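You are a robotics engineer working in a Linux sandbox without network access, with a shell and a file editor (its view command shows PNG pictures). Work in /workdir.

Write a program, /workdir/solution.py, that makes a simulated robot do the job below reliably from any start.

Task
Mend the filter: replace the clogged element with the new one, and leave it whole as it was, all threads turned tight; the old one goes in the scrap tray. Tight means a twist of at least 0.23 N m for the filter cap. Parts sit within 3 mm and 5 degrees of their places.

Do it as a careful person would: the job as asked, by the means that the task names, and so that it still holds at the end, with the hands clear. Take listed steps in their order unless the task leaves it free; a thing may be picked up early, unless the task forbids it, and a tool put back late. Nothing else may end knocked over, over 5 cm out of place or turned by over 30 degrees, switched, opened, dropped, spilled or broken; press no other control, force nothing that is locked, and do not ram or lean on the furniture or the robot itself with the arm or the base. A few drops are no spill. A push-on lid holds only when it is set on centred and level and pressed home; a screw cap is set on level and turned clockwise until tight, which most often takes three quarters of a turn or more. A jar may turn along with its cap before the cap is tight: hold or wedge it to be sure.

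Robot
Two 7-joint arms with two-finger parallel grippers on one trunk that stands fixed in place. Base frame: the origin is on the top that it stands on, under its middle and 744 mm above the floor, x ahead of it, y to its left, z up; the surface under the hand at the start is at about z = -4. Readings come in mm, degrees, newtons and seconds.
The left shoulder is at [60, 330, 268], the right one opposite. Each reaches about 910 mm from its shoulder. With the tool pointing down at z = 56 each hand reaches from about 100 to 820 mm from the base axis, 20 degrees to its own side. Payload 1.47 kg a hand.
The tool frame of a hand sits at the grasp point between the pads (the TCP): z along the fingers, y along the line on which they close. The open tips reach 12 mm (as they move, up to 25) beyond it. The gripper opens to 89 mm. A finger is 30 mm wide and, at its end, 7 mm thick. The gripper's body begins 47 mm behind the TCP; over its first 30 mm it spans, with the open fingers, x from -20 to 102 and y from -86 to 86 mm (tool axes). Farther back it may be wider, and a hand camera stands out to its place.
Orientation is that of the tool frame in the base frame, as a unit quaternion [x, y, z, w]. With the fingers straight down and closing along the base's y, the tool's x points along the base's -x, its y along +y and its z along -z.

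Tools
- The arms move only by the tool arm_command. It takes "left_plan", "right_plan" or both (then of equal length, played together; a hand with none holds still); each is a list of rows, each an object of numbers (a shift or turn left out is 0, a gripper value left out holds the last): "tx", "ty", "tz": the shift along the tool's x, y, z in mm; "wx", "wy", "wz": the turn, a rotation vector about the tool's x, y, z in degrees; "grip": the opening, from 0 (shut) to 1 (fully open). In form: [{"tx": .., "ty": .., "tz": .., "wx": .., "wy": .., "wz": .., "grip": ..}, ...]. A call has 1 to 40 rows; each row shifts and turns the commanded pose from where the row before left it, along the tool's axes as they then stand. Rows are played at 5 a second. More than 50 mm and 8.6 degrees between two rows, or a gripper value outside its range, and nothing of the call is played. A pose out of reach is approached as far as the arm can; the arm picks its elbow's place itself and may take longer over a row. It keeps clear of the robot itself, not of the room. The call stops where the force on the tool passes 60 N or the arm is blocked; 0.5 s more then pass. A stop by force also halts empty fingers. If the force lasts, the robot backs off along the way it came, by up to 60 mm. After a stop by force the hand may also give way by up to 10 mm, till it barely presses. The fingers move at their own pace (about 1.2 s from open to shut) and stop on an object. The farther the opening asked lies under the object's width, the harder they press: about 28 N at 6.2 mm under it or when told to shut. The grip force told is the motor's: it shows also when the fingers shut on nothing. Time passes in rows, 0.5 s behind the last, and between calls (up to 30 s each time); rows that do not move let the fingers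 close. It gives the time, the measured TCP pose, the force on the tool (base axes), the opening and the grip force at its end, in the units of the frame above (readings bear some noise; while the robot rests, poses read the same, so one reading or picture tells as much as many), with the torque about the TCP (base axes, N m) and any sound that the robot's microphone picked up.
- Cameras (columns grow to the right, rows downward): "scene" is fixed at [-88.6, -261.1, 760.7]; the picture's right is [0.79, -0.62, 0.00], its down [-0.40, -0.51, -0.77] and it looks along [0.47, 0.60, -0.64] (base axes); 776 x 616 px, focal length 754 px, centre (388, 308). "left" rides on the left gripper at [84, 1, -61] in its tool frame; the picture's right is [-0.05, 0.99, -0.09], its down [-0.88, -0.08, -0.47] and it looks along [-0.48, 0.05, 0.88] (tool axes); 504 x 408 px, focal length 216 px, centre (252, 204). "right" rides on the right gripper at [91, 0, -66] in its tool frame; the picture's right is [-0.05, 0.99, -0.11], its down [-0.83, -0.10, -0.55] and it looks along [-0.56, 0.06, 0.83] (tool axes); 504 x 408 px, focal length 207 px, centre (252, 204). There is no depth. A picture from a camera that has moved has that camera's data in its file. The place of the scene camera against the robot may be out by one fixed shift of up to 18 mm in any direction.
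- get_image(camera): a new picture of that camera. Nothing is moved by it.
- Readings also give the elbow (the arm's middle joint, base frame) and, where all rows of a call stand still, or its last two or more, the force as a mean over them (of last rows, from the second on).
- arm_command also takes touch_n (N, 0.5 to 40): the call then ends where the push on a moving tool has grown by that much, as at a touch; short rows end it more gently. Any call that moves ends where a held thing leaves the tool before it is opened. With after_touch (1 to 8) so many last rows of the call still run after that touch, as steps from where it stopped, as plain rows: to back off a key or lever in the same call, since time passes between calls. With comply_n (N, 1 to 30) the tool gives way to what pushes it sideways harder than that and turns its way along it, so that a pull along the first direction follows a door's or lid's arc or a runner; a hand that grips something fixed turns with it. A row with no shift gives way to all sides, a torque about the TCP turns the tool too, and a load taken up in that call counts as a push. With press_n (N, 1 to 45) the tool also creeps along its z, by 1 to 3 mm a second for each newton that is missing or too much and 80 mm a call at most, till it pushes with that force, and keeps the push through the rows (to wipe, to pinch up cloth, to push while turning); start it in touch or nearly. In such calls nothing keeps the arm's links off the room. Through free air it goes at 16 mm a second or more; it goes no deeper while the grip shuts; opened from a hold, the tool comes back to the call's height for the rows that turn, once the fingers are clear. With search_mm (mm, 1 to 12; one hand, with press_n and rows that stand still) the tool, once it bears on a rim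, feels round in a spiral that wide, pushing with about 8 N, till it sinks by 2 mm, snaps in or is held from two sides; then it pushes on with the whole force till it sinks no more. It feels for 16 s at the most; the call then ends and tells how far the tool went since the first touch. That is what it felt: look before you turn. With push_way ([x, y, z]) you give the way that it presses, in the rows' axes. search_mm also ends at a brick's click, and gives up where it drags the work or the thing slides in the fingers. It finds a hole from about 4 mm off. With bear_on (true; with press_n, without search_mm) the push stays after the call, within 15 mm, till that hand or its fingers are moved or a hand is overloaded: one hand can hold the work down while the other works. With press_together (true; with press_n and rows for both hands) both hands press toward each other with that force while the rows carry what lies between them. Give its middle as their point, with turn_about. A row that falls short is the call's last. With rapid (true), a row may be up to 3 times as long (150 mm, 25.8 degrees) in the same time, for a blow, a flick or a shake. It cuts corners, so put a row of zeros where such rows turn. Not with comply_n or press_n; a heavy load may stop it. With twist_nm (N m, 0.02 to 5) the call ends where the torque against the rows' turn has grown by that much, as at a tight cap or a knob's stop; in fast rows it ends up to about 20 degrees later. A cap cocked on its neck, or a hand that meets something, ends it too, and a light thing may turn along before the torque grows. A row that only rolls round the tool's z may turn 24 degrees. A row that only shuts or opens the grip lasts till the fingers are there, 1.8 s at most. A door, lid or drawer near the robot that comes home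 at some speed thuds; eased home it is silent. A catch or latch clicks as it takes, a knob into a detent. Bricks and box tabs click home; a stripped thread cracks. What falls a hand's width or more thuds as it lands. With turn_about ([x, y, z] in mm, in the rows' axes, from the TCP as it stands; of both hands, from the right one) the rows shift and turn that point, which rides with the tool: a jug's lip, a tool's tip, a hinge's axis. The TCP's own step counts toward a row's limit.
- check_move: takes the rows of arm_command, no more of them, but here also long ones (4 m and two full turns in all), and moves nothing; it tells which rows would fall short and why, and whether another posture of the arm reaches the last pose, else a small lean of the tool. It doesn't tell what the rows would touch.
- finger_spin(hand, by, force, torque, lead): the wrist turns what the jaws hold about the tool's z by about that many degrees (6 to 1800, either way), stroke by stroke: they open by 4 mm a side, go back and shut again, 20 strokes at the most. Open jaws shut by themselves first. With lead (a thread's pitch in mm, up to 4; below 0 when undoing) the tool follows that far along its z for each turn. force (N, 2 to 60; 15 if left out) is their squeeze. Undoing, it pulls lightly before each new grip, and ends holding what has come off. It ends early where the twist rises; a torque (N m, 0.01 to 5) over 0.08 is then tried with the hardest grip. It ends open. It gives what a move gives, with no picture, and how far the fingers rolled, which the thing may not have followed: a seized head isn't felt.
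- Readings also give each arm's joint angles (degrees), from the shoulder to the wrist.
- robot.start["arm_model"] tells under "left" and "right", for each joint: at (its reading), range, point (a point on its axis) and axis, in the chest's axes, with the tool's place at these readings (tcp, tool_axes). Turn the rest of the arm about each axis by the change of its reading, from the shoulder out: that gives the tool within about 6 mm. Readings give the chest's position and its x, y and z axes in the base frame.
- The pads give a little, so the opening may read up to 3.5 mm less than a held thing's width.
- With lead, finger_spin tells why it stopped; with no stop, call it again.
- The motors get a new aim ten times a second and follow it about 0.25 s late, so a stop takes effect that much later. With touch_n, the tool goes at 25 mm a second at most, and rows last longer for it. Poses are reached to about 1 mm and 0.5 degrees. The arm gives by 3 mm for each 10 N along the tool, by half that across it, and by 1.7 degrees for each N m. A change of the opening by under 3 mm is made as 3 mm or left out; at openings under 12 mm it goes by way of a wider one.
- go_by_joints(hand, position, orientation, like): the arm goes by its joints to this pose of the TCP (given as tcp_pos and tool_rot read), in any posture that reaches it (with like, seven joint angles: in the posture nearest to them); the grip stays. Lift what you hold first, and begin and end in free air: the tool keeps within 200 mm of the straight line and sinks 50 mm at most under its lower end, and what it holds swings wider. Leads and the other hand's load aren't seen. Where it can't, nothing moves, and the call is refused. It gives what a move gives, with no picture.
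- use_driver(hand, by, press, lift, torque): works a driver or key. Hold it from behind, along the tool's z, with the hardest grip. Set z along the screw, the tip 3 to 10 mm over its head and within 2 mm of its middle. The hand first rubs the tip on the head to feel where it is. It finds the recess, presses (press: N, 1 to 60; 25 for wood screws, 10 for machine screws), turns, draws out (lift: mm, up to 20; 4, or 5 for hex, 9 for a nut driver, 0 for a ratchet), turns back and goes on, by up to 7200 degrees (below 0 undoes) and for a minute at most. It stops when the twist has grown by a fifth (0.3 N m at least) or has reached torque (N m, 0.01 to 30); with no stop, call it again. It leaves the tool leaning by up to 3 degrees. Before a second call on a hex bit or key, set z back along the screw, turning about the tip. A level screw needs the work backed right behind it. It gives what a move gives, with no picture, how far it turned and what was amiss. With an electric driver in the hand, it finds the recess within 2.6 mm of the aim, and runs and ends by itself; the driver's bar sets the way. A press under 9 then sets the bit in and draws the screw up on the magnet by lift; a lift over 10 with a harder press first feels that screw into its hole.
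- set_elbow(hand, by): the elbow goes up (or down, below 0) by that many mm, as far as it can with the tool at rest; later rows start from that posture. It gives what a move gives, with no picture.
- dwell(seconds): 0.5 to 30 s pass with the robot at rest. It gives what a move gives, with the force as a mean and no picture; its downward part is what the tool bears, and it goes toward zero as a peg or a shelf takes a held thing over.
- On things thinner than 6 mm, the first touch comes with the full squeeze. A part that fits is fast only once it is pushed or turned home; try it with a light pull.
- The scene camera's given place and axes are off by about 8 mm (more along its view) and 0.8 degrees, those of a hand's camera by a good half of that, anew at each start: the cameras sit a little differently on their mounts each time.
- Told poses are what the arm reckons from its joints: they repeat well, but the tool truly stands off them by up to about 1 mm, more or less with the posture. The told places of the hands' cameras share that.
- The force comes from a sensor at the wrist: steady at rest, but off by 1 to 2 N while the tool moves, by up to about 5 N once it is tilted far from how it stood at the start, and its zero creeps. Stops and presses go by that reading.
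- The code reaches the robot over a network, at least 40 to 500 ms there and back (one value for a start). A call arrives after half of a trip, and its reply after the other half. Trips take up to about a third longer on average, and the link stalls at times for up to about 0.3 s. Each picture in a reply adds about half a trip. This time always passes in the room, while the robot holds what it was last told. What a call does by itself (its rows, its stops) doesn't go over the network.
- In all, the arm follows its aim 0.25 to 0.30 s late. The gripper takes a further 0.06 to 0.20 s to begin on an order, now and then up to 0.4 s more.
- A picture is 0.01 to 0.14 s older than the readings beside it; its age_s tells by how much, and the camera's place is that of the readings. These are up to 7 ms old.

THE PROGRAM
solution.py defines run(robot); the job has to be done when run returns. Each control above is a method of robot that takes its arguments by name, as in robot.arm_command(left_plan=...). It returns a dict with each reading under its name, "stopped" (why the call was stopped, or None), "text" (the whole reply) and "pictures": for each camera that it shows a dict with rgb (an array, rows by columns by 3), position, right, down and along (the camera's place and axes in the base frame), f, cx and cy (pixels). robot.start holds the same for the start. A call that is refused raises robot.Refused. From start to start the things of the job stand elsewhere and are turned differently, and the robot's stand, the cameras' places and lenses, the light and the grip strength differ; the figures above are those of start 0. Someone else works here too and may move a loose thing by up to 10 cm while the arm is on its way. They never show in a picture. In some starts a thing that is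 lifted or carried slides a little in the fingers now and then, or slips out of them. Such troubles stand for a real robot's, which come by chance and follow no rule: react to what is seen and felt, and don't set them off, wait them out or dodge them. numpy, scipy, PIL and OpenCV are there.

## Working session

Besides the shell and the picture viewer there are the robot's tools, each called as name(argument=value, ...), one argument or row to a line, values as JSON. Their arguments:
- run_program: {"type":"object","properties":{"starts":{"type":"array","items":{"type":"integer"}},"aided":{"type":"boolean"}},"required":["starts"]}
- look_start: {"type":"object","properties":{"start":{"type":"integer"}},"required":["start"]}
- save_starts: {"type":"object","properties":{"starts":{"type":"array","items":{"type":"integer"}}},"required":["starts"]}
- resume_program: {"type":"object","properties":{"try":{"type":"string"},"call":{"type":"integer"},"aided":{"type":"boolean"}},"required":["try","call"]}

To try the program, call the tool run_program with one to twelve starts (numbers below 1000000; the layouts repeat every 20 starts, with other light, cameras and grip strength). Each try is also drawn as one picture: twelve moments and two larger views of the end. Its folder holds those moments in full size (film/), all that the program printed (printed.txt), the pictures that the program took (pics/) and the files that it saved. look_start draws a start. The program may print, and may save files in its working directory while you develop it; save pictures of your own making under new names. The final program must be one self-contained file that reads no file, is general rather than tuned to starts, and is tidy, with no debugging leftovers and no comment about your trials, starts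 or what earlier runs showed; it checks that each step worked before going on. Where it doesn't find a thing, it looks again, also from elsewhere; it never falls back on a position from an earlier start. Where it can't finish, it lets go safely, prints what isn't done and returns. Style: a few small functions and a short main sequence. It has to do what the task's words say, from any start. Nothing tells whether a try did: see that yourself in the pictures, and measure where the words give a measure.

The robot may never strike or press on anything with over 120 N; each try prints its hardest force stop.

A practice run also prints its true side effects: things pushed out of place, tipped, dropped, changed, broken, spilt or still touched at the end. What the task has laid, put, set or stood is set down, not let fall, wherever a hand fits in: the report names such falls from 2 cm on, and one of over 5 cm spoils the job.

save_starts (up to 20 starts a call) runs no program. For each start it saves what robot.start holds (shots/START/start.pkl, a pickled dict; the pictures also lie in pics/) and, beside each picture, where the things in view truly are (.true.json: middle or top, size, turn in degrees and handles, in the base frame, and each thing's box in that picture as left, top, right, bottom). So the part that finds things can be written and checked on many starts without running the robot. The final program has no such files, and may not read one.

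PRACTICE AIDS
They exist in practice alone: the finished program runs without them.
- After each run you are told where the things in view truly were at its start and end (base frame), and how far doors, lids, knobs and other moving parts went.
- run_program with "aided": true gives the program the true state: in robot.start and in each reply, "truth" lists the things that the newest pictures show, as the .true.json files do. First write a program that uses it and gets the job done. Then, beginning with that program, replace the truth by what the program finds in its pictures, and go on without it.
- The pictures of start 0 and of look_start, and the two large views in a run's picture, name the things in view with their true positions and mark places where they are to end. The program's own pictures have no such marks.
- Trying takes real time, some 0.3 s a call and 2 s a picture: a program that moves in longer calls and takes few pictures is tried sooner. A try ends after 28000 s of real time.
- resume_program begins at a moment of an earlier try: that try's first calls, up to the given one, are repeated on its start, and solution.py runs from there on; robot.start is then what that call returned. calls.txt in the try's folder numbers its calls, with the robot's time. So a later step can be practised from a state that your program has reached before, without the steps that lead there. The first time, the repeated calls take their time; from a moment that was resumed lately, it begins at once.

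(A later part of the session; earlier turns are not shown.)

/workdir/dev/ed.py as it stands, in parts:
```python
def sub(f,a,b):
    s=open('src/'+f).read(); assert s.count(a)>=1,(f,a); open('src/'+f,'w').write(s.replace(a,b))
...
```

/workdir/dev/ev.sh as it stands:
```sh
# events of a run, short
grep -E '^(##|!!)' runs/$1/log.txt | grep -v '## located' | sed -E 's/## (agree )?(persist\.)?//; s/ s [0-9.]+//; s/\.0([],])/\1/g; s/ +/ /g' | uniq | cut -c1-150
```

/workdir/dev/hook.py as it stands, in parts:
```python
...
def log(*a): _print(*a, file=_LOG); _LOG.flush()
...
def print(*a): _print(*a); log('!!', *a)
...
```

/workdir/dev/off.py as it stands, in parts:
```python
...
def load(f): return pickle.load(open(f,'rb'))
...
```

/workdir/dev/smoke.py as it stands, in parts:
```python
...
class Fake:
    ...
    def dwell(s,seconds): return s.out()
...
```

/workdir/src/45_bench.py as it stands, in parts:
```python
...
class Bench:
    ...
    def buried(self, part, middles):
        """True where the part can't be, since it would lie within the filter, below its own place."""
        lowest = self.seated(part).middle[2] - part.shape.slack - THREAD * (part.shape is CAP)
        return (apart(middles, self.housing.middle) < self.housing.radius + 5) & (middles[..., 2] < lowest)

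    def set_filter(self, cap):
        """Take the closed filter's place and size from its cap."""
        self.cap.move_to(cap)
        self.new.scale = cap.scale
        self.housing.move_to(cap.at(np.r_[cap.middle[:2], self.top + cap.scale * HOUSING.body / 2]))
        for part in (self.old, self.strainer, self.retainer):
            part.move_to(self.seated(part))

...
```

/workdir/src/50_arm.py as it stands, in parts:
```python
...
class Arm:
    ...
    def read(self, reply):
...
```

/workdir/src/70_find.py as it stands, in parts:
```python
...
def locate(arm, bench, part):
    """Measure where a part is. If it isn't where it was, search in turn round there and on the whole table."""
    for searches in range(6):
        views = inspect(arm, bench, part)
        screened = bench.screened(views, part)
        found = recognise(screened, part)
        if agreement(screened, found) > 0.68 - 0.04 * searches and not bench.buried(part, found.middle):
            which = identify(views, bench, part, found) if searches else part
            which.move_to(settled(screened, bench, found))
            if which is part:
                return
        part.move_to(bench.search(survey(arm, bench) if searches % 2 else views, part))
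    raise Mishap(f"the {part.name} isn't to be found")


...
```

```bash
cd /workdir && cp -r src bak/src4 && python - <<'E'
exec(open('dev/ed.py').read())
sub('src/45_bench.py','''    def set_filter(self, cap):''','''    def allows(self, part):
        """False for a pose within the table or the filter."""
        return part.middle[2] - part.drop > self.top - 8 and not self.buried(part, part.middle)

    def set_filter(self, cap):''')
sub('src/70_find.py','not bench.buried(part, found.middle)','bench.allows(found)')
E
cat dev/ed.py; cat dev/hook.py; cat dev/smoke.py | head -80; timeout 550 python dev/smoke.py 2>&1 | tail -20
```

```text
def sub(f,a,b):
    s=open('src/'+f).read(); assert s.count(a)>=1,(f,a); open('src/'+f,'w').write(s.replace(a,b))
def between(f,a,b,new):
    s=open('src/'+f).read(); i=s.index(a); j=s.index(b,i) if b else len(s); open('src/'+f,'w').write(s[:i]+new+s[j:])

# ---- dev recorder
import pickle as _pk, sys as _sys, time as _time
_LOG = open('log.txt', 'w'); TRUTH = {}
np.set_printoptions(precision=2, suppress=True, linewidth=200)
_print = print
def log(*a): _print(*a, file=_LOG); _LOG.flush()
def _where():
    f = _sys._getframe(2); out = []
    while f and f.f_code.co_name != 'run':
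        if f.f_code.co_name not in ('play', 'go', 'look', '<lambda>', '<listcomp>', 'wrapped', 'work', '_play2') and f.f_code.co_name not in out[-1:]: out.append(f.f_code.co_name)
        f = f.f_back
    return '.'.join(out[::-1][-3:])
class _Rec:
    def __init__(s, robot):
        s._r = robot; s.start = robot.start; s.Refused = robot.Refused; s.n = 0; s.last = robot.start; s._upd(robot.start)
        _pk.dump({k: v for k, v in robot.start.items()}, open('start.pk', 'wb'))
    def _upd(s, r):
        for o in r.get('truth', []): TRUTH[o['name']] = o
    def __getattr__(s, name):
        def call(**k):
            r = getattr(s._r, name)(**k); s.n += 1; s._upd(r); w = _where()
            if name == 'get_image':
                p = dict(r['pictures'][k['camera']]); p.update(truth=dict(TRUTH), width=s.last['right_gripper_width'], side=k['camera'], tcp=np.array(s.last['right_tcp_pos']), rot=s.last['right_tool_rot'])
                _pk.dump(p, open(f'{s.n:03d}_{w}.pkl', 'wb')); log(s.n, w, 'PIC')
            elif name == 'check_move': log(s.n, w, 'CHECK', r['text'][:200].replace('\n', ' '))
            else:
                s.last = r
                extra = {k: str(v)[:150] for k, v in r.items() if not k.startswith(('left_', 'right_', 'chest', 'stopped in', 'right joints', 'left joints')) and k not in ('t', 'text', 'pictures', 'truth', 'stopped', 'arm_model')}
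                log(s.n, w, 't', r['t'], r['right_tcp_pos'], 'F', r['right_force'], 'Tz', r['right_wrist_torque'][2], 'w', r['right_gripper_width'], r['right_gripper_force'], 'j', np.round(r['right_joint angles']).astype(int).tolist(), (r['stopped'] or '')[:60], extra or '')
            return r
        return call
_NAMES = {'cap': 'filter cap'}
def _true(part):
    for k, o in TRUTH.items():
        if part.name in k and 'centre' in o: return o
def _say(tag, part, *more):
    o = _true(part)
    if part.middle is None: return log('##', tag, part.name, None)
    log('##', tag, part.name, 'foot', part.point(0), 'tilt %.1f s %.3f' % (part.tilt, part.scale), *more, '| true', o and (o['centre'][:2], o['foot_top_z'], o['tilt']))
def _wrap(name, after):
    f = globals()[name]
    def wrapped(*a, **k):
        r = f(*a, **k); after(r, *a); return r
    globals()[name] = wrapped
_wrap('agreement', lambda r, views, part: 'recognise' in _where() or _say('agree ' + _where(), part, 'A %.2f' % r))
_wrap('locate', lambda r, arm, bench, part: _say('located', part))
_wrap('take_stock', lambda r, arm, bench: (_say('stock', bench.cap, 'top', bench.top, 'cam', arm.camera.error), _say('stock', bench.new)))
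_wrap('lower', lambda r, arm, pose: log('## lower', round(r, 2), arm.pos - pose[:3]))
_wrap('feel', lambda r, *a: log('## feel', round(r, 2)))
def _map(r, arm, bench, *a):
    h = bench.heights(); im = np.dstack([bench.bare * 120, bench.bare * 120 + np.sqrt(h) * 9 * ~bench.bulky, bench.bare * 120 + np.sqrt(h) * 7]).astype(np.uint8)
    cv2.imwrite(f'map{arm.robot.n:03d}.png', im)
_wrap('handy_places', _map)
def print(*a): _print(*a); log('!!', *a)
_run = run
def run(robot):
    try: _run(_Rec(robot))
    except Exception as e:
        import traceback; log(traceback.format_exc()); _print('CRASH', repr(e)[:200])
_approach = approach
def approach(arm, bench, poses, costs, gap=25.0):
    if arm.hold:
        a = copy(arm); n = a.robot.n; a.robot = None
        try: _pk.dump(({**vars(a), 'hold': None, 'camera': None}, (arm.hold.part.name, arm.hold.middle, arm.hold.upright), {k: (dict(vars(v), shape=None) if isinstance(v, Part) else v) for k, v in vars(bench).items()}), open(f'st{n:03d}.pk', 'wb'))
        except Exception as e: log('nopickle', e)
    return _approach(arm, bench, poses, costs, gap)
# crude fake robot: only meant to run through the code paths
exec(open('/workdir/dev/off.py').read())
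import builtins, symtable
def names(t):
    for s in t.get_symbols():
        if s.is_global() and s.is_referenced() and s.get_name() not in globals() and not hasattr(builtins,s.get_name()): print('UNDEFINED',s.get_name(),t.get_name())
    for c in t.get_children(): names(c)
names(symtable.symtable(src,'s','exec'))
D='/workdir/runs/015_start2'; PS=[load(f) for f in sorted(glob.glob(D+'/*.pkl'))[:14]]
rng=np.random.default_rng(int(sys.argv[1]) if len(sys.argv)>1 else 0)
def frames():
    f=sys._getframe(1); out={}
    while f: out.setdefault(f.f_code.co_name,f.f_locals); f=f.f_back
    return out
class Fake:
    class Refused(Exception): pass
    def __init__(s):
        s.start=load(D+'/start.pk'); s.r=dict(s.start); s.cam=camera_of(D); s.k=0; s.n=0
        s.p=np.array(s.r['right_tcp_pos']); s.R=Rotation.from_quat(s.r['right_tool_rot']); s.yaw=180
    def out(s,stop=None):
        s.n+=1; j=[0,0,0,90,0,60,heading(s.p-[60,-330,0])-s.yaw]
        s.r.update({'right_tcp_pos':list(s.p),'right_tool_rot':s.R.as_quat(),'stopped':stop,'right_joint angles':j,'text':'every row is in reach'}); return dict(s.r)
    def check_move(s,right_plan): assert len(right_plan)<=40; return s.out()
    def dwell(s,seconds): return s.out()
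    def go_by_joints(s,hand,position,orientation,like=None):
        s.r["left_tcp_pos"]=position
        if hand=='right': s.p=np.array(position); s.R=Rotation.from_quat(orientation); s.yaw=like[0]-like[6]
        return s.out()
    def arm_command(s,right_plan=[{}],**g):
        F=frames(); assert 0<len(right_plan)<=40
        for i,r in enumerate(right_plan):
            t=np.array([r.get(k,0) for k in('tx','ty','tz')],float); w=np.array([r.get(k,0) for k in('wx','wy','wz')],float)
            assert length(t)<=50 and (length(w)<=8.6 or length(w)<=24 and not w[:2].any())
            s.p=s.p+s.R.apply(t); s.R=s.R*Rotation.from_rotvec(w,degrees=True); s.yaw+=wrap(heading(s.R.apply([0,1,0]))+90-s.yaw)
            if 'grip' in r:
                assert 0<=r['grip']<=1
                s.r['right_gripper_width']=F['grips']['part'].width*(rng.random()>.08) if 'grips' in F else r['grip']*89
            if 'touch_n' in g and 'feel' in F and s.p[2]<24.3+(-5 if apart(s.p,np.array([240,88,0]))>40 else 166.7 if 'take_stock' in F else 164): return s.out('asked')
            if 'touch_n' in g and 'lower' in F and s.p[2]<F['lower']['pose'][2]+1+5*(rng.random()<.08): return s.out('asked')
        return s.out('asked' if ('twist_nm' in g and g['twist_nm']<1 or 'unscrew' in F and 'rise' in F) and rng.random()<.5 else None)
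    def get_image(s,camera):
        F=frames()
        if 'survey' in F: s.k+=1; p=PS[(s.k-1)%4]
        else:
            A=s.R.apply(s.cam.axes); p=dict(PS[13],position=s.p+s.R.apply(s.cam.place),right=A[0],down=A[1],along=A[2])
        return dict(s.out(),pictures={'right':p})
def over(name,g):
    f=globals()[name]; globals()[name]=lambda *a,**k: g(f(*a,**k),*a,**k)
_fit=fit
fit=lambda views,model,spread,reaches=0: (_fit(views,model,spread,(3,)),model(np.zeros(len(spread))))[1]
_bm=best_match
best_match=lambda views,part,m,a,loose=True: _bm(views,part,m,a,loose) if 'take_stock' in frames() and 'calibrate' not in frames() else part
over('agreement',lambda r,*a: .9 if rng.random()>.08 or 'take_stock' in frames() else .1)
over('best_fit',lambda r,v,g,*a: g[0].at(g[0].middle,UP if rng.random()>.1 or g[0].shape is CAP else compass(40.)) if 'locate' in frames() else g[0])
_ft=Bench.find_tray
Bench.find_tray=lambda s,v: _ft(s,v) if len(v)==4 else rng.random()>.3
R=Fake(); run(R); print(R.n,'calls')
Trying again: the strainer slid in the fingers
The filter is mended.
541 callsTraceback (most recent call last):
  File "<stdin>", line 2, in <module>
  File "<string>", line 2, in sub
FileNotFoundError: [Errno 2] No such file or directory: 'src/src/45_bench.py'
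```

```bash
cd /workdir && python - <<'E'
exec(open('dev/ed.py').read())
sub('45_bench.py','''    def set_filter(self, cap):''','''    def allows(self, part):
        """False for a pose within the table or the filter."""
        return part.middle[2] - part.drop > self.top - 8 and not self.buried(part, part.middle)

    def set_filter(self, cap):''')
sub('70_find.py','not bench.buried(part, found.middle)','bench.allows(found)')
E
grep -n "allows" src/*.py; timeout 550 python dev/smoke.py 3 2>&1 | tail -20; cat src/*.py > solution.py; python -c "import solution"; python -m pyflakes solution.py; awk 'length>125' solution.py
```

```text
src/10_head.py:18:YAWS = np.arange(-135.0, 136.0, 15.0)       # what the wrist allows, counted from the arm's own heading
src/45_bench.py:57:    def allows(self, part):
src/70_find.py:66:        if agreement(screened, found) > 0.68 - 0.04 * searches and bench.allows(found):
Trying again: the cap slid in the fingers
Trying again: the strainer isn't between the fingers
Trying again: the new element isn't between the fingers
Trying again: the new element slid in the fingers
Trying again: the new element isn't between the fingers
Trying again: the new element isn't between the fingers
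Trying again: the new element isn't to be found
Trying again: the new element didn't go home
The filter is mended.
858 calls
    offsets = steps[2:-2][best[1]] + 0.25 * np.clip((after - before)[best] / ((2 * here - before - after)[best] + 1e-6), -1, 1)
    plain = (abs(grey + 0.05 - np.median(grey[:240])) < 0.3) & (tint < 0.1) & (cv2.morphologyEx(grey, cv2.MORPH_GRADIENT, disc(5)) < 0.12)
        poses = np.vstack([np.c_[feet + UP * part.at(None, axis).drop, np.tile(axis, (len(feet), 1))] for feet, axis in groups])
        return [guess.at(guess.middle, axis) for axis in (guess.axis, -guess.axis) if part.shape is not CAP or axis[2] > -0.9]
    poses, *later = ([aim(place + UP * part.rest(tilt), arm.azimuth(place) + yaw, lean, hold.middle) for place in places for yaw in YAWS]
    costs = sum(effort(arm, bench, some, part.width + 20) for some in (poses, *later)) + apart(np.array(poses), arm.pose) / 200
python3.13: No module named pyflakes
```

run_program(
  starts=[200,201,202,203,204,205,206,207,208,209,210,211],
)

```text
start 200: the program ran to its end; ended at 982 s after 566 calls; force stops 0; side effects: none; picture: runs/028_start200/film.png
truly, at the start (base frame, mm): new element middle [270.0, 303.0, 32.0], turned -62.0 degrees; filter cap middle [291.0, 160.0, 103.0], turned 177.0 degrees; diesel scrap top [379.0, 22.0, 0.0], turned -79.0 degrees; scrap tray middle [379.0, 22.0, 8.0], turned -79.0 degrees; leaflet middle [578.0, 255.0, 121.0], turned -94.0 degrees
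truly, at the end (base frame, mm): new element middle [291.0, 160.0, 72.0], turned -114.0 degrees; filter cap middle [291.0, 160.0, 101.0], turned -13.0 degrees; clogged element middle [380.0, 26.0, 36.0], turned -100.0 degrees; diesel scrap top [380.0, 23.0, 0.0], turned -79.0 degrees; scrap tray middle [380.0, 23.0, 8.0], turned -79.0 degrees
Trying again: the strainer isn't between the fingers
Trying again: the arm fell short
Trying again: stopped in row 8 (right hand): the held thing left the tool; the commanded pose is now the measured one
The filter is mended.

start 201: the program ran to its end; ended at 893 s after 444 calls; force stops 0; side effects: none; picture: runs/028_start201/film.png
truly, at the start (base frame, mm): new element middle [220.0, 249.0, 37.0], turned -85.0 degrees; filter cap middle [245.0, 57.0, 109.0], turned -93.0 degrees; diesel scrap top [258.0, -142.0, 3.0], turned -64.0 degrees; leaflet middle [534.0, -79.0, 135.0], turned -99.0 degrees
truly, at the end (base frame, mm): new element middle [245.0, 57.0, 78.0], turned -36.0 degrees; filter cap middle [245.0, 57.0, 109.0], turned 176.0 degrees; clogged element middle [260.0, -145.0, 41.0], turned -114.0 degrees; diesel scrap top [258.0, -142.0, 3.0], turned -64.0 degrees; leaflet middle [534.0, -79.0, 135.0], turned -99.0 degrees; scrap tray middle [258.0, -142.0, 11.0], turned -64.0 degrees
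Trying again: stopped in row 6 (right hand): the held thing left the tool; the commanded pose is now the measured one
The filter is mended.

start 202: the program ran to its end; ended at 902 s after 458 calls; force stops 0; side effects: none; picture: runs/028_start202/film.png
truly, at the start (base frame, mm): new element middle [248.0, 217.0, 35.0], turned -62.0 degrees; filter cap middle [240.0, 89.0, 114.0], turned 160.0 degrees; diesel scrap top [170.0, -172.0, -2.0], turned -129.0 degrees; leaflet middle [549.0, -45.0, 122.0], turned -79.0 degrees
truly, at the end (base frame, mm): new element middle [241.0, 89.0, 79.0], turned -67.0 degrees; filter cap middle [240.0, 89.0, 112.0], turned -25.0 degrees; clogged element middle [171.0, -175.0, 39.0], turned -103.0 degrees; diesel scrap top [170.0, -172.0, -2.0], turned -129.0 degrees; leaflet middle [549.0, -45.0, 122.0], turned -79.0 degrees; scrap tray middle [170.0, -172.0, 6.0], turned -129.0 degrees
Trying again: the retainer isn't between the fingers
The filter is mended.

start 203: the program ran to its end; ended at 676 s after 408 calls; force stops 0; side effects: none; picture: runs/028_start203/film.png
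truly, at the start (base frame, mm): new element middle [204.0, 46.0, 33.0], turned 153.0 degrees; filter cap middle [318.0, -91.0, 113.0], turned -129.0 degrees; diesel scrap top [164.0, -174.0, -5.0], turned -53.0 degrees; leaflet middle [545.0, -92.0, 120.0], turned -107.0 degrees; scrap tray middle [164.0, -174.0, 3.0], turned -53.0 degrees
truly, at the end (base frame, mm): new element middle [319.0, -90.0, 77.0], turned 126.0 degrees; filter cap middle [318.0, -91.0, 110.0], turned 7.0 degrees; clogged element middle [166.0, -173.0, 36.0], turned -85.0 degrees; diesel scrap top [164.0, -174.0, -5.0], turned -53.0 degrees; leaflet middle [545.0, -92.0, 120.0], turned -107.0 degrees; scrap tray middle [164.0, -174.0, 3.0], turned -53.0 degrees
The filter is mended.

start 204: the program ran to its end; ended at 712 s after 416 calls; force stops 0; side effects: none; picture: runs/028_start204/film.png
truly, at the start (base frame, mm): new element middle [117.0, 116.0, 28.0], turned 55.0 degrees; filter cap middle [274.0, 120.0, 96.0], turned -86.0 degrees; diesel scrap top [135.0, -2.0, -3.0], turned -95.0 degrees; leaflet middle [491.0, 187.0, 130.0], turned -90.0 degrees
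truly, at the end (base frame, mm): new element middle [274.0, 120.0, 67.0], turned 37.0 degrees; filter cap middle [274.0, 120.0, 96.0], turned -47.0 degrees; clogged element middle [135.0, -1.0, 33.0], turned -149.0 degrees; diesel scrap top [135.0, -2.0, -3.0], turned -95.0 degrees; leaflet middle [491.0, 187.0, 130.0], turned -90.0 degrees; scrap tray middle [135.0, -2.0, 6.0], turned -95.0 degrees
The filter is mended.

start 205: the program ran to its end; ended at 654 s after 402 calls; force stops 0; side effects: none; picture: runs/028_start205/film.png
truly, at the start (base frame, mm): new element middle [352.0, 145.0, 32.0], turned -95.0 degrees; filter cap middle [311.0, 35.0, 102.0], turned -81.0 degrees; diesel scrap top [257.0, -143.0, -1.0], turned -96.0 degrees; leaflet middle [612.0, 63.0, 119.0], turned -68.0 degrees; scrap tray middle [257.0, -143.0, 8.0], turned -96.0 degrees
truly, at the end (base frame, mm): new element middle [311.0, 36.0, 73.0], turned -83.0 degrees; filter cap middle [311.0, 35.0, 102.0], turned -149.0 degrees; clogged element middle [260.0, -145.0, 36.0], turned -94.0 degrees; diesel scrap top [257.0, -143.0, -1.0], turned -96.0 degrees; scrap tray middle [257.0, -143.0, 8.0], turned -96.0 degrees; leaflet middle [612.0, 63.0, 119.0], turned -68.0 degrees
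The filter is mended.

start 206: the program ran to its end; ended at 749 s after 455 calls; force stops 0; side effects: diesel clogged was dropped, not set down; picture: runs/028_start206/film.png
truly, at the start (base frame, mm): new element middle [233.0, 207.0, 38.0], turned 95.0 degrees; filter cap middle [178.0, 78.0, 112.0], turned -75.0 degrees; diesel scrap top [151.0, -142.0, 2.0], turned -101.0 degrees; leaflet middle [439.0, 210.0, 134.0], turned -76.0 degrees; scrap tray middle [151.0, -142.0, 10.0], turned -101.0 degrees
truly, at the end (base frame, mm): new element middle [178.0, 79.0, 81.0], turned 97.0 degrees; filter cap middle [178.0, 78.0, 112.0], turned -47.0 degrees; clogged element middle [150.0, -145.0, 41.0], turned -98.0 degrees; diesel scrap top [151.0, -142.0, 2.0], turned -101.0 degrees; leaflet middle [439.0, 210.0, 134.0], turned -76.0 degrees; scrap tray middle [151.0, -142.0, 10.0], turned -101.0 degrees
Trying again: stopped in row 7 (right hand): the held thing left the tool; the commanded pose is now the measured one
Trying again: stopped in row 11 (right hand): the held thing left the tool; the commanded pose is now the measured one
Trying again: stopped in row 9 (right hand): the held thing left the tool; the commanded pose is now the measured one
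The filter is mended.

start 207: the program ran to its end; ended at 801 s after 460 calls; force stops 0; side effects: none; picture: runs/028_start207/film.png
truly, at the start (base frame, mm): new element middle [291.0, 237.0, 36.0], turned -55.0 degrees; filter cap middle [293.0, 33.0, 113.0], turned -93.0 degrees; diesel scrap top [175.0, -171.0, 0.0], turned -69.0 degrees; leaflet middle [506.0, 109.0, 132.0], turned -91.0 degrees
truly, at the end (base frame, mm): new element middle [294.0, 34.0, 80.0], turned 68.0 degrees; filter cap middle [293.0, 33.0, 113.0], turned -133.0 degrees; clogged element middle [176.0, -174.0, 40.0], turned -96.0 degrees; diesel scrap top [175.0, -171.0, 0.0], turned -69.0 degrees; leaflet middle [506.0, 109.0, 132.0], turned -91.0 degrees; scrap tray middle [175.0, -171.0, 8.0], turned -69.0 degrees
Trying again: the new element isn't between the fingers
The filter is mended.

start 208: the program ran to its end; ended at 699 s after 414 calls; force stops 0; side effects: none; picture: runs/028_start208/film.png
truly, at the start (base frame, mm): new element middle [348.0, 191.0, 38.0], turned 57.0 degrees; filter cap middle [297.0, 18.0, 114.0], turned 95.0 degrees; diesel scrap top [239.0, -214.0, 4.0], turned -145.0 degrees; leaflet middle [633.0, -14.0, 139.0], turned -104.0 degrees
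truly, at the end (base frame, mm): new element middle [297.0, 18.0, 81.0], turned 48.0 degrees; filter cap middle [297.0, 18.0, 112.0], turned 178.0 degrees; clogged element middle [240.0, -216.0, 43.0], turned -128.0 degrees; diesel scrap top [239.0, -214.0, 4.0], turned -145.0 degrees; scrap tray middle [239.0, -214.0, 13.0], turned -145.0 degrees; leaflet middle [633.0, -14.0, 139.0], turned -104.0 degrees
The filter is mended.

start 209: the program ran to its end; ended at 789 s after 464 calls; force stops 0; side effects: none; picture: runs/028_start209/film.png
truly, at the start (base frame, mm): new element middle [291.0, 277.0, 32.0], turned -120.0 degrees; filter cap middle [258.0, 139.0, 106.0], turned -88.0 degrees; diesel scrap top [160.0, -12.0, -2.0], turned -104.0 degrees; leaflet middle [500.0, 159.0, 133.0], turned -92.0 degrees
truly, at the end (base frame, mm): new element middle [259.0, 139.0, 75.0], turned -61.0 degrees; filter cap middle [258.0, 139.0, 106.0], turned -134.0 degrees; clogged element middle [161.0, -9.0, 36.0], turned -128.0 degrees; leaflet middle [500.0, 159.0, 133.0], turned -92.0 degrees; scrap tray middle [160.0, -12.0, 6.0], turned -104.0 degrees
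Trying again: the new element slid in the fingers
The filter is mended.

start 210: the program ran to its end; ended at 761 s after 421 calls; force stops 0; side effects: none; picture: runs/028_start210/film.png
truly, at the start (base frame, mm): new element middle [348.0, 116.0, 33.0], turned 95.0 degrees; filter cap middle [274.0, 22.0, 108.0], turned -88.0 degrees; diesel scrap top [255.0, -221.0, -2.0], turned -71.0 degrees; leaflet middle [582.0, -54.0, 137.0], turned -93.0 degrees; scrap tray middle [255.0, -221.0, 7.0], turned -71.0 degrees
truly, at the end (base frame, mm): new element middle [274.0, 23.0, 76.0], turned 98.0 degrees; filter cap middle [274.0, 22.0, 108.0], turned 15.0 degrees; clogged element middle [256.0, -224.0, 37.0], turned -117.0 degrees; diesel scrap top [255.0, -221.0, -2.0], turned -71.0 degrees; leaflet middle [582.0, -54.0, 137.0], turned -93.0 degrees; scrap tray middle [255.0, -221.0, 7.0], turned -71.0 degrees
The filter is mended.

start 211: the program ran to its end; ended at 878 s after 533 calls; force stops 0; side effects: none; picture: runs/028_start211/film.png
truly, at the start (base frame, mm): new element middle [418.0, -11.0, 33.0], turned 7.0 degrees; filter cap middle [535.0, 24.0, 107.0], turned 111.0 degrees; diesel scrap top [798.0, -21.0, -1.0], turned -35.0 degrees; leaflet middle [631.0, 284.0, 129.0], turned 5.0 degrees
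truly, at the end (base frame, mm): new element middle [535.0, 25.0, 75.0], turned 17.0 degrees; filter cap middle [535.0, 24.0, 106.0], turned 45.0 degrees; clogged element middle [804.0, -21.0, 37.0], turned 46.0 degrees; diesel scrap top [798.0, -21.0, -1.0], turned -35.0 degrees
Trying again: stopped in row 9 (right hand): the held thing left the tool; the commanded pose is now the measured one
Trying again: stopped in row 4 (right hand): the held thing left the tool; the commanded pose is now the measured one
Trying again: the cap slid in the fingers
The filter is mended.
```

```bash
cd /workdir/runs/028_start206 && ls && cat printed.txt && grep -n -i "left the tool" calls.txt | cut -c1-250; head -5 calls.txt | cut -c1-250
```

```text
calls.txt
film
film.png
pics
printed.txt
solution.py
Trying again: stopped in row 7 (right hand): the held thing left the tool; the commanded pose is now the measured one
Trying again: stopped in row 11 (right hand): the held thing left the tool; the commanded pose is now the measured one
Trying again: stopped in row 9 (right hand): the held thing left the tool; the commanded pose is now the measured one
The filter is mended.
1 1.2 s arm_command
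2 6.8 s go_by_joints
3 8.4 s arm_command
4 9.4 s go_by_joints
5 10.2 s arm_command
```

View /workdir/runs/028_start206/film.png

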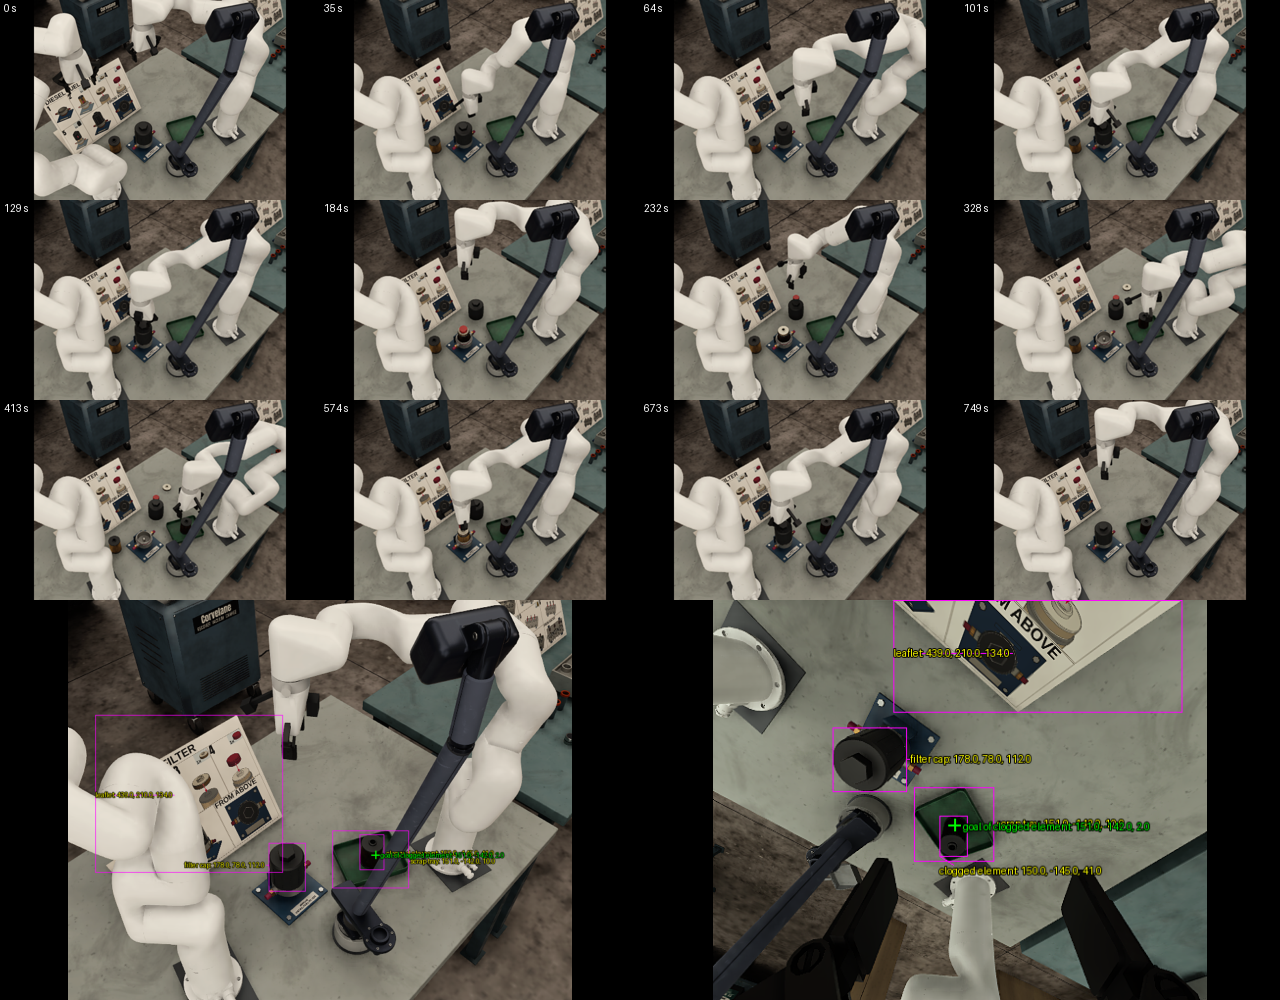

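```bash
cd /workdir/runs/028_start206 && ls pics | tr '\n' ' '; echo; awk '$2>290 && $2<440' calls.txt | awk '{printf "%s %s %s | ", $1,$2,substr($4,1,3)}'; cat /workdir/dev/mont.py
```

```text
000_left.json 000_left.png 000_right.json 000_right.png 000_scene.json 000_scene.png 009_right.json 009_right.png 011_right.json 011_right.png 013_right.json 013_right.png 016_right.json 016_right.png 040_right.json 040_right.png 043_right.json 043_right.png 046_right.json 046_right.png 050_right.json 050_right.png 053_right.json 053_right.png 056_right.json 056_right.png 060_right.json 060_right.png 063_right.json 063_right.png 066_right.json 066_right.png 070_right.json 070_right.png 074_right.json 074_right.png 077_right.json 077_right.png 124_right.json 124_right.png 133_right.json 133_right.png 137_right.json 137_right.png 140_right.json 140_right.png 146_right.json 146_right.png 149_right.json 149_right.png 153_right.json 153_right.png 165_right.json 165_right.png 175_right.json 175_right.png 179_right.json 179_right.png 182_right.json 182_right.png 185_right.json 185_right.png 188_right.json 188_right.png 192_right.json 192_right.png 204_right.json 204_right.png 213_right.json 213_right.png 217_right.json 217_right.png 220_right.json 220_right.png 223_right.json 223_right.png 227_right.json 227_right.png 230_right.json 230_right.png 246_right.json 246_right.png 250_right.json 250_right.png 253_right.json 253_right.png 269_right.json 269_right.png 272_right.json 272_right.png 275_right.json 275_right.png 287_right.json 287_right.png 298_right.json 298_right.png 301_right.json 301_right.png 305_right.json 305_right.png 308_right.json 308_right.png 311_right.json 311_right.png 316_right.json 316_right.png 328_right.json 328_right.png 338_right.json 338_right.png 341_right.json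 341_right.png 344_right.json 344_right.png 350_right.json 350_right.png 353_right.json 353_right.png 356_right.json 356_right.png 368_right.json 368_right.png 377_right.json 377_right.png 380_right.json 380_right.png 383_right.json 383_right.png 387_right.json 387_right.png 390_right.json 390_right.png 393_right.json 393_right.png 405_right.json 405_right.png 413_right.json 413_right.png 416_right.json 416_right.png 419_right.json 419_right.png 422_right.json 422_right.png 426_right.json 426_right.png 429_right.json 429_right.png 440_right.json 440_right.png 449_right.json 449_right.png 454_right.json 454_right.png 457_right.json 457_right.png 
189 291.0 arm | 190 291.1 get | 191 291.2 che | 192 295.0 arm | 193 295.1 get | 194 295.2 che | 195 299.0 arm | 196 299.0 get | 197 299.6 che | 198 303.6 arm | 199 304.7 arm | 200 306.3 arm | 201 308.5 arm | 202 310.4 arm | 203 310.6 che | 204 313.4 arm | 205 316.5 arm | 206 317.2 arm | 207 318.4 arm | 208 318.6 che | 209 322.6 arm | 210 324.4 arm | 211 324.4 get | 212 324.6 che | 213 328.4 arm | 214 328.4 get | 215 328.6 che | 216 332.6 arm | 217 332.6 get | 218 333.5 che | 219 336.8 arm | 220 338.0 arm | 221 340.8 arm | 222 342.8 arm | 223 344.7 arm | 224 344.8 che | 225 347.1 arm | 226 347.9 arm | 227 349.0 arm | 228 349.1 che | 229 350.1 arm | 230 353.3 arm | 231 355.1 arm | 232 355.1 get | 233 355.3 che | 234 359.3 arm | 235 359.5 get | 236 359.6 che | 237 363.4 arm | 238 363.5 get | 239 364.3 che | 240 368.9 arm | 241 370.1 arm | 242 372.9 arm | 243 374.8 arm | 244 376.7 arm | 245 376.9 che | 246 380.7 arm | 247 382.0 arm | 248 382.8 arm | 249 382.9 get | 250 389.1 arm | 251 390.0 arm | 252 395.1 arm | 253 396.2 arm | 254 398.0 arm | 255 398.1 che | 256 399.3 arm | 257 403.3 arm | 258 404.7 arm | 259 404.8 get | 260 404.9 che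 | 261 408.7 arm | 262 408.7 get | 263 408.9 che | 264 412.6 arm | 265 412.7 get | 266 413.1 che | 267 416.1 arm | 268 416.2 get | 269 416.3 che | 270 420.1 arm | 271 420.2 get | 272 423.6 arm | 273 425.6 go_ | 274 425.7 che | 275 429.1 arm | 276 429.2 get | 277 429.7 che | 278 433.7 arm | 279 434.8 arm | 280 437.6 arm | 281 439.8 arm | import sys
from PIL import Image, ImageDraw
# usage: mont.py out cols scale files...
out, cols, sc = sys.argv[1], int(sys.argv[2]), float(sys.argv[3]); fs = sys.argv[4:]
ims=[Image.open(f).convert('RGB') for f in fs]
w,h=int(504*sc),int(408*sc)
W=Image.new('RGB',(w*cols,h*((len(ims)+cols-1)//cols)))
for i,(f,im) in enumerate(zip(fs,ims)):
    im=im.resize((w,h),Image.LANCZOS); ImageDraw.Draw(im).text((3,3),f.replace('runs/','').replace('pics/','')[-40:],fill=(255,255,0))
    W.paste(im,(w*(i%cols),h*(i//cols)))
W.save(out)
```

```bash
cd /workdir && P=runs/028_start206/pics; python dev/mont.py pics/m206.png 4 0.75 $P/246_right.png $P/250_right.png $P/253_right.png $P/269_right.png $P/272_right.png $P/275_right.png $P/287_right.png $P/298_right.png $P/301_right.png $P/305_right.png $P/223_right.png $P/230_right.png; ls runs/028_start206/film
```

```text
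00_0s.png
01_35s.png
02_64s.png
03_101s.png
04_129s.png
05_184s.png
06_232s.png
07_328s.png
08_413s.png
09_574s.png
10_673s.png
11_749s.png
```

View /workdir/pics/m206.png

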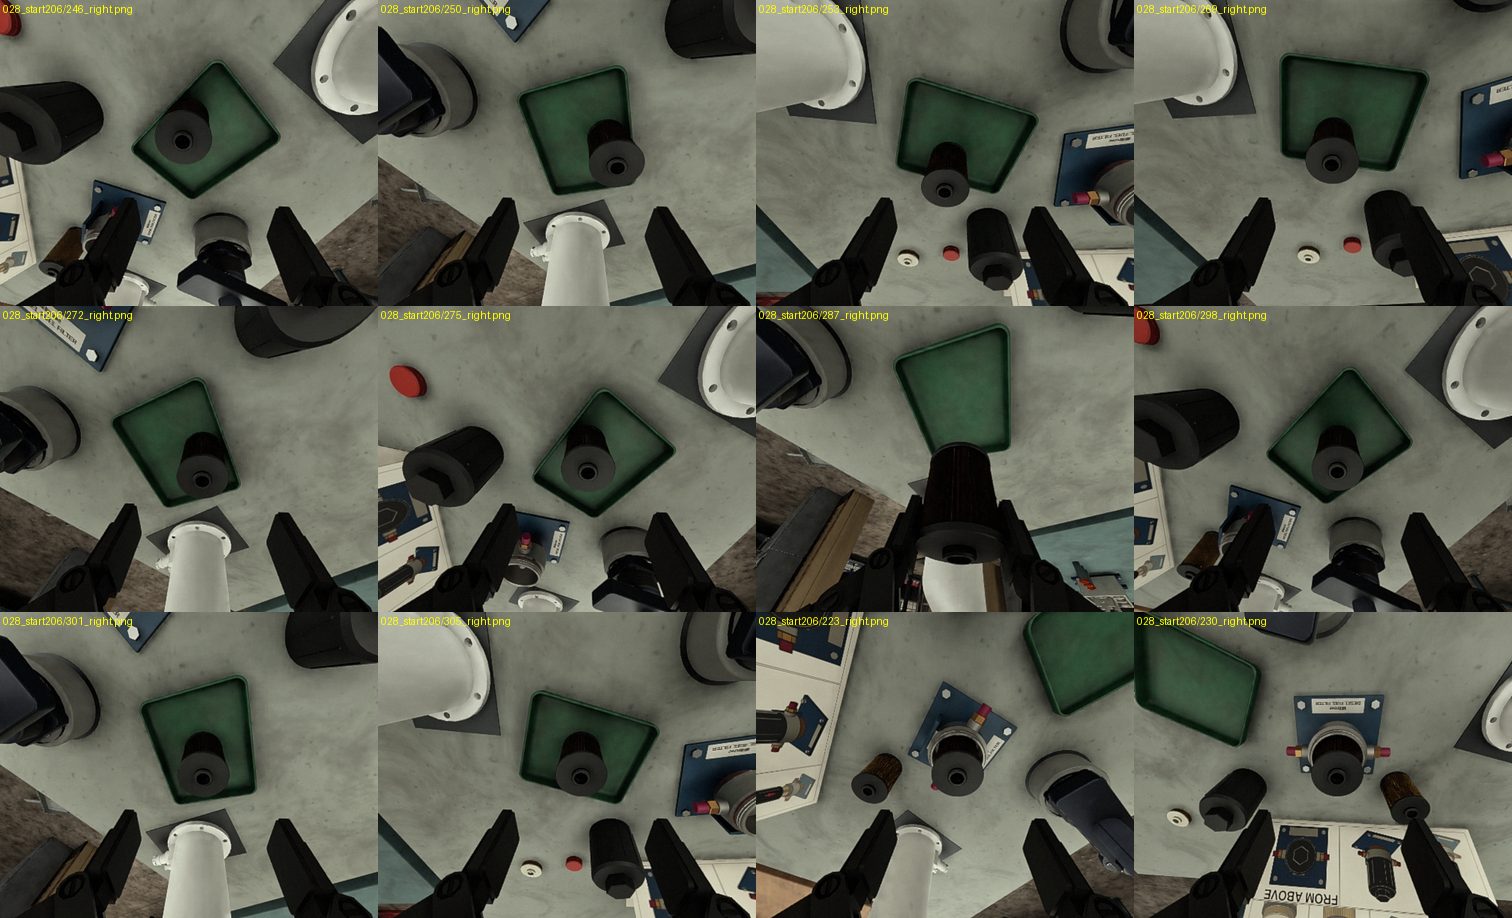

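```bash
cd /workdir && cp solution.py bak/final1.py && cat > solution.py <<'E'
def run(robot):
    s = robot.start
    print(s["t"], s["right_tcp_pos"], s["right_gripper_width"], s.get("stopped"))
    print(s["text"][-300:])
    r = robot.dwell(seconds=2)
    print(r["right_gripper_width"])
E
```

```text
(no output)
```

resume_program(
  try="028_start206",
  call=205,
)

```text
start 206: the program ran to its end; ended at 319 s after 1 calls; force stops 0; side effects: diesel clogged was dropped, not set down; picture: runs/029_start206/film.png
truly, at the start (base frame, mm): new element middle [233.0, 207.0, 38.0], turned 95.0 degrees; filter cap middle [178.0, 78.0, 112.0], turned -75.0 degrees; diesel scrap top [151.0, -142.0, 2.0], turned -101.0 degrees; leaflet middle [439.0, 210.0, 134.0], turned -76.0 degrees; scrap tray middle [151.0, -142.0, 10.0], turned -101.0 degrees
truly, at the end (base frame, mm): new element middle [233.0, 207.0, 38.0], turned 95.0 degrees; strainer middle [458.0, -226.0, 7.0], turned -121.0 degrees; retainer middle [420.0, -130.0, 5.0], turned -178.0 degrees; filter cap middle [320.0, -70.0, 49.0], turned -97.0 degrees; clogged element middle [183.0, -155.0, 41.0], turned -73.0 degrees; diesel scrap top [151.0, -142.0, 2.0], turned -101.0 degrees; scrap tray middle [151.0, -142.0, 10.0], turned -101.0 degrees
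316.5 [150.7, -142.5, 185.6] 15.5 stopped in row 11 (right hand): the held thing left the tool; the commanded pose is now the measured one
36.9, 527.1]
right joints allow a turn about the tool's z of: [240.0, -250.0]
chest position: [-0.1, 0.1, 268.1]
chest axes: [[1.0, 0.0, 0.0], [0.0, 1.0, 0.0001], [0.0, -0.0001, 1.0]]
heard: thud
stopped in row 11 (right hand): the held thing left the tool; the commanded pose is now the measured one
0.0
```

resume_program(
  try="028_start206",
  call=225,
)

```text
start 206: the program ran to its end; ended at 351 s after 1 calls; force stops 0; side effects: diesel clogged is still touched; diesel clogged was dropped, not set down; picture: runs/030_start206/film.png
truly, at the start (base frame, mm): new element middle [233.0, 207.0, 38.0], turned 95.0 degrees; filter cap middle [178.0, 78.0, 112.0], turned -75.0 degrees; diesel scrap top [151.0, -142.0, 2.0], turned -101.0 degrees; leaflet middle [439.0, 210.0, 134.0], turned -76.0 degrees; scrap tray middle [151.0, -142.0, 10.0], turned -101.0 degrees
truly, at the end (base frame, mm): new element middle [233.0, 207.0, 38.0], turned 95.0 degrees; strainer middle [458.0, -226.0, 7.0], turned -121.0 degrees; retainer middle [420.0, -130.0, 5.0], turned -178.0 degrees; filter cap middle [320.0, -70.0, 49.0], turned -97.0 degrees; clogged element middle [183.0, -156.0, 156.0], turned -74.0 degrees; diesel scrap top [151.0, -142.0, 2.0], turned -101.0 degrees; scrap tray middle [151.0, -142.0, 10.0], turned -101.0 degrees; leaflet middle [439.0, 210.0, 134.0], turned -76.0 degrees
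348.6 [183.3, -152.9, 185.4] 54.5 None
dth: 54.5
right_gripper_force: 27.1
right_joint angles: [55.4, -38.8, 5.2, 155.9, -3.0, 76.1, -24.4]
right_elbow: [-25.0, -444.9, 529.1]
right joints allow a turn about the tool's z of: [270.0, -230.0]
chest position: [-0.1, 0.1, 268.1]
chest axes: [[1.0, 0.0, 0.0], [0.0, 1.0, 0.0], [0.0, 0.0, 1.0]]
54.5
```

```bash
cd /workdir && cp bak/final1.py solution.py; grep -H "left the tool" runs/02[1-7]_*/log.txt | grep -v '!!' | sed -e 's/runs.//; s/.log.txt//' | cut -c1-130; cat dev/sv.sh; cat dev/cs.py; cat dev/t24.py
```

```text
021_start100:133 set_aside.set_down.lower t 221.8 [240.9, -29.5, 42.1] F [-0.2, 0.3, 0.2] Tz 0.01 w 0.5 0.8 j [55, 0, 4, 154, 0, 2
021_start101:178 take_off.set_aside.approach t 320.0 [139.9, 170.6, 166.3] F [0.5, -0.2, -0.2] Tz 0.0 w 35.5 1.0 j [63, 11, 19, 11
021_start108:200 scrap.carry_to.approach t 359.0 [297.9, 21.0, 156.1] F [0.2, 0.3, -0.1] Tz 0.02 w 28.1 1.6 j [60, 8, -4, 118, 1, 
021_start111:343 install.carry_to.approach t 571.5 [641.3, -109.6, 192.7] F [0.2, 0.4, 0.1] Tz -0.01 w 16.1 1.2 j [10, 32, 14, 79,
025_start116:172 take_off.set_aside.approach t 358.4 [398.4, -266.3, 290.3] F [0.3, 0.3, 0.2] Tz 0.0 w 26.1 1.2 j [34, -28, -19, 1
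025_start116:377 install.carry_to.approach t 835.7 [268.8, 160.4, 172.1] F [0.0, 0.6, 0.4] Tz 0.0 w 0.0 11.9 j [42, 16, 27, 108, -
025_start116:421 install.set_aside.approach t 925.8 [185.8, 191.1, 261.6] F [-0.4, 0.5, 0.3] Tz -0.01 w 0.0 18.2 j [82, 11, -6, 98
025_start116:667 install.carry_to.approach t 1469.5 [480.3, -449.9, 207.8] F [-0.5, 1.3, 0.0] Tz 0.0 w 0.0 8.4 j [46, -10, -60, 12
025_start120:208 scrap.carry_to.approach t 341.3 [290.3, 160.4, 179.2] F [-0.2, -0.1, -0.2] Tz -0.01 w 38.0 0.3 j [55, 16, 11, 104
025_start120:371 install.carry_to.approach t 617.2 [140.3, 109.8, 212.2] F [0.1, -0.4, -0.2] Tz 0.0 w 0.0 10.0 j [78, -3, 1, 123, 
026_start116:335 install.carry_to.approach t 735.7 [266.7, 213.6, 260.3] F [0.2, 1.0, 0.6] Tz 0.01 w 0.0 15.9 j [53, 22, 20, 84, -
026_start120:92 take_off.unscrew.rise t 149.0 [289.7, 160.0, 184.4] F [0.1, -0.1, 0.4] Tz 0.0 w 1.6 1.4 j [51, 16, 15, 104, -5, 60
026_start120:227 scrap.carry_to.approach t 373.2 [290.5, 160.6, 147.0] F [-0.2, -0.1, 0.0] Tz 0.0 w 31.2 1.4 j [55, 19, 11, 107, -
026_start124:211 scrap.carry_to.approach t 364.7 [274.3, 119.8, 158.9] F [0.0, -0.1, 0.1] Tz 0.0 w 36.4 1.0 j [96, 12, -33, 117, 8
027_start135:205 scrap.carry_to.approach t 336.0 [335.3, 46.2, 173.5] F [-0.6, -0.6, -0.3] Tz 0.01 w 26.0 1.1 j [82, 3, -29, 123, 
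027_start139:316 install.carry_to.approach t 617.8 [272.9, 80.6, 185.2] F [0.8, -0.8, -1.0] Tz 0.0 w 1.9 1.5 j [66, 1, -4, 123, 0,
bash dev/ev.sh $1 | sed -E 's/stopped in row ([0-9]+).*left the tool.*/SLIP \1/; s/(take_off|install|scrap)\.//; s/locate\.locate/locate/; s/ foot//; s/Trying again: //; s/([0-9])\.[0-9]+([] ])/\1\2/; s/([0-9])\.[0-9]+([] ])/\1\2/; s/([0-9])\.[0-9]+ ?\]/\1]/; s/true //; s/ element//' | cut -c1-125
# carry statistics: highest TCP z, seconds, mm
import re,glob,sys,numpy as np
allr=[]
for d in sorted(glob.glob('/workdir/runs/'+sys.argv[1])):
    out=[]; cur=None; name=''
    for l in open(d+'/log.txt'):
        if l.startswith('## located'): name=l.split()[2][:3]
        m=re.match(r'\d+ (\S+) t (\S+) \[(.*?)\]',l)
        if not m: continue
        w,t,p=m[1],float(m[2]),np.array(m[3].split(','),float)
        if cur is None and ('set_aside.approach' in w or 'carry_to.approach' in w): cur=[last]
        if cur is not None:
            cur.append((t,p))
            if 'release' in w or 'held thing' in l:
                P=np.array([c[1] for c in cur]); r=(P[:,2].max(),t-cur[0][0],np.linalg.norm(np.diff(P,axis=0),axis=1).sum())
                out.append('%s%s %d/%d/%d'%('!'*('held thing' in l),name,*r)); cur=None; allr.append(r)
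        last=(t,p)
    if len(sys.argv)>2: print(d[-7:],' '.join(out[:10]))
print(np.mean(allr,0),len(allr))
import sys; A=sys.argv; __name__='x'
exec(open('/workdir/dev/t8.py').read())
def bench_of(d):
    arm=Arm(FakeRobot(d)); cam=arm.camera; b=Bench()
    ps=[load(f) for f in sorted(glob.glob(d+'/0[01]*survey.pkl'))]; views=[View(p,cam,89) for p in ps]
    for l in open(d+'/log.txt'):
        if l.startswith('## stock cap'):
            cam.error=arr(re.search(r'cam \[(.*?)\]',l)[1]); b.top=float(re.search(r'top (\S+)',l)[1]); s=float(re.search(r' s (\S+)',l)[1])
            b.set_filter(b.cap.at(arr(re.search(r'foot \[(.*?)\]',l)[1])+UP*CAP.body/2*s,UP,s)); b.chart(views)
        if l.startswith('## stock new'): b.new.move_to(b.new.at(arr(re.search(r'foot \[(.*?)\]',l)[1])+UP*36*s)); break
    return arm,b,views
if len(A)>1 and A[0].endswith('t24.py'):
    ims=[]
    for r in A[1:]:
        arm,b,views=bench_of('/workdir/runs/'+r); h=b.heights()
        im=np.dstack([b.bare*120+np.sqrt(h)*7,b.bare*120+np.sqrt(h)*9*~b.bulky,b.bare*120]).astype(np.uint8)
        ims+=[cv2.resize(np.rot90(im.transpose(1,0,2),2),(336,272),interpolation=0)]+[cv2.resize(np.clip((v.rgb/1.6)**.7*255,0,255).astype(np.uint8),(336,272)) for v in views]
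    sheet(ims,5)
```

```bash
cd /workdir && python - <<'E'
import glob,re,pickle,numpy as np,os
from scipy.spatial.transform import Rotation
np.set_printoptions(precision=1,suppress=True)
# every held-part picture: true pose in the tool frame
rows={}
for d in sorted(glob.glob('runs/02[1567]_*')):
    name=None
    for l in open(d+'/log.txt'):
        if l.startswith('## located'): name=' '.join(l.split(' foot')[0].split()[2:])
        m=re.match(r'(\d+) (\S+check_hold) PIC',l)
        if m:
            f=f'{d}/{int(m[1]):03d}_{m[2]}.pkl'
            if not os.path.exists(f): continue
            p=pickle.load(open(f,'rb'))
            o=[o for k,o in p['truth'].items() if name in k and 'centre' in o][0]
            R=Rotation.from_quat(p['rot'])
            rows.setdefault(name,[]).append((d[5:],R.inv().apply(np.array(o['centre'])-p['tcp']),o['tilt'],np.degrees(np.arcsin(R.apply([1,0,0])[2]))))
for n,r in rows.items():
    med=np.median([x[1] for x in r],0); print(n,len(r),med)
    for x in r:
        if (np.linalg.norm(x[1]-med)>4 and abs(x[3])<3) or x[2]>3: print('   ',x[0],x[1]-med,x[2],round(x[3]))
E
```

```text
cap 99 [ 0.1  0.  64.2]
    025_start120 [-57.8   0.3 -60.9] 90 29
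    025_start120 [-50.   -0.5 -24.4] 5 69
    026_start116 [-0.3  0.5 -1.6] 4 -4
    027_start136 [ 1.4  0.5 -3.9] 0 0
retainer 113 [-0.1  0.  21. ]
    025_start116 [12.8  0.   0.5] 89 67
    025_start116 [12.1 -0.   0.2] 92 65
    025_start116 [-12.6   0.1   2.4] 179 66
    025_start116 [13.1 -0.4  1.5] 90 65
    025_start116 [12.  -0.   2.4] 92 64
    025_start116 [12.6  0.3  0.5] 89 67
    025_start116 [12.4 -0.2  0.3] 90 65
    025_start116 [11.5  0.1  0.5] 89 -1
    026_start125 [-1.  -0.4 -4.5] 0 0
    026_start125 [-0.5 -0.7 -5.2] 2 2
    027_start134 [0.7 0.1 1.5] 6 6
strainer 95 [-0.   0.  17.2]
    025_start116 [13.4 -0.4  5.9] 88 66
clogged element 52 [ 0.1  0.1 27.5]
    026_start125 [-0.2 -0.6  5.1] 1 0
    026_start125 [ 0.  -0.3  4.7] 1 1
new element 59 [-0.3  0.1 27.6]
    021_start100 [-12.4  -0.   23.2] 11 25
    021_start100 [-13.3   0.3  23.9] 9 26
    025_start115 [ 7.3 -0.  -2.3] 90 65
    025_start115 [ 7.5  0.3 -2.1] 79 55
```

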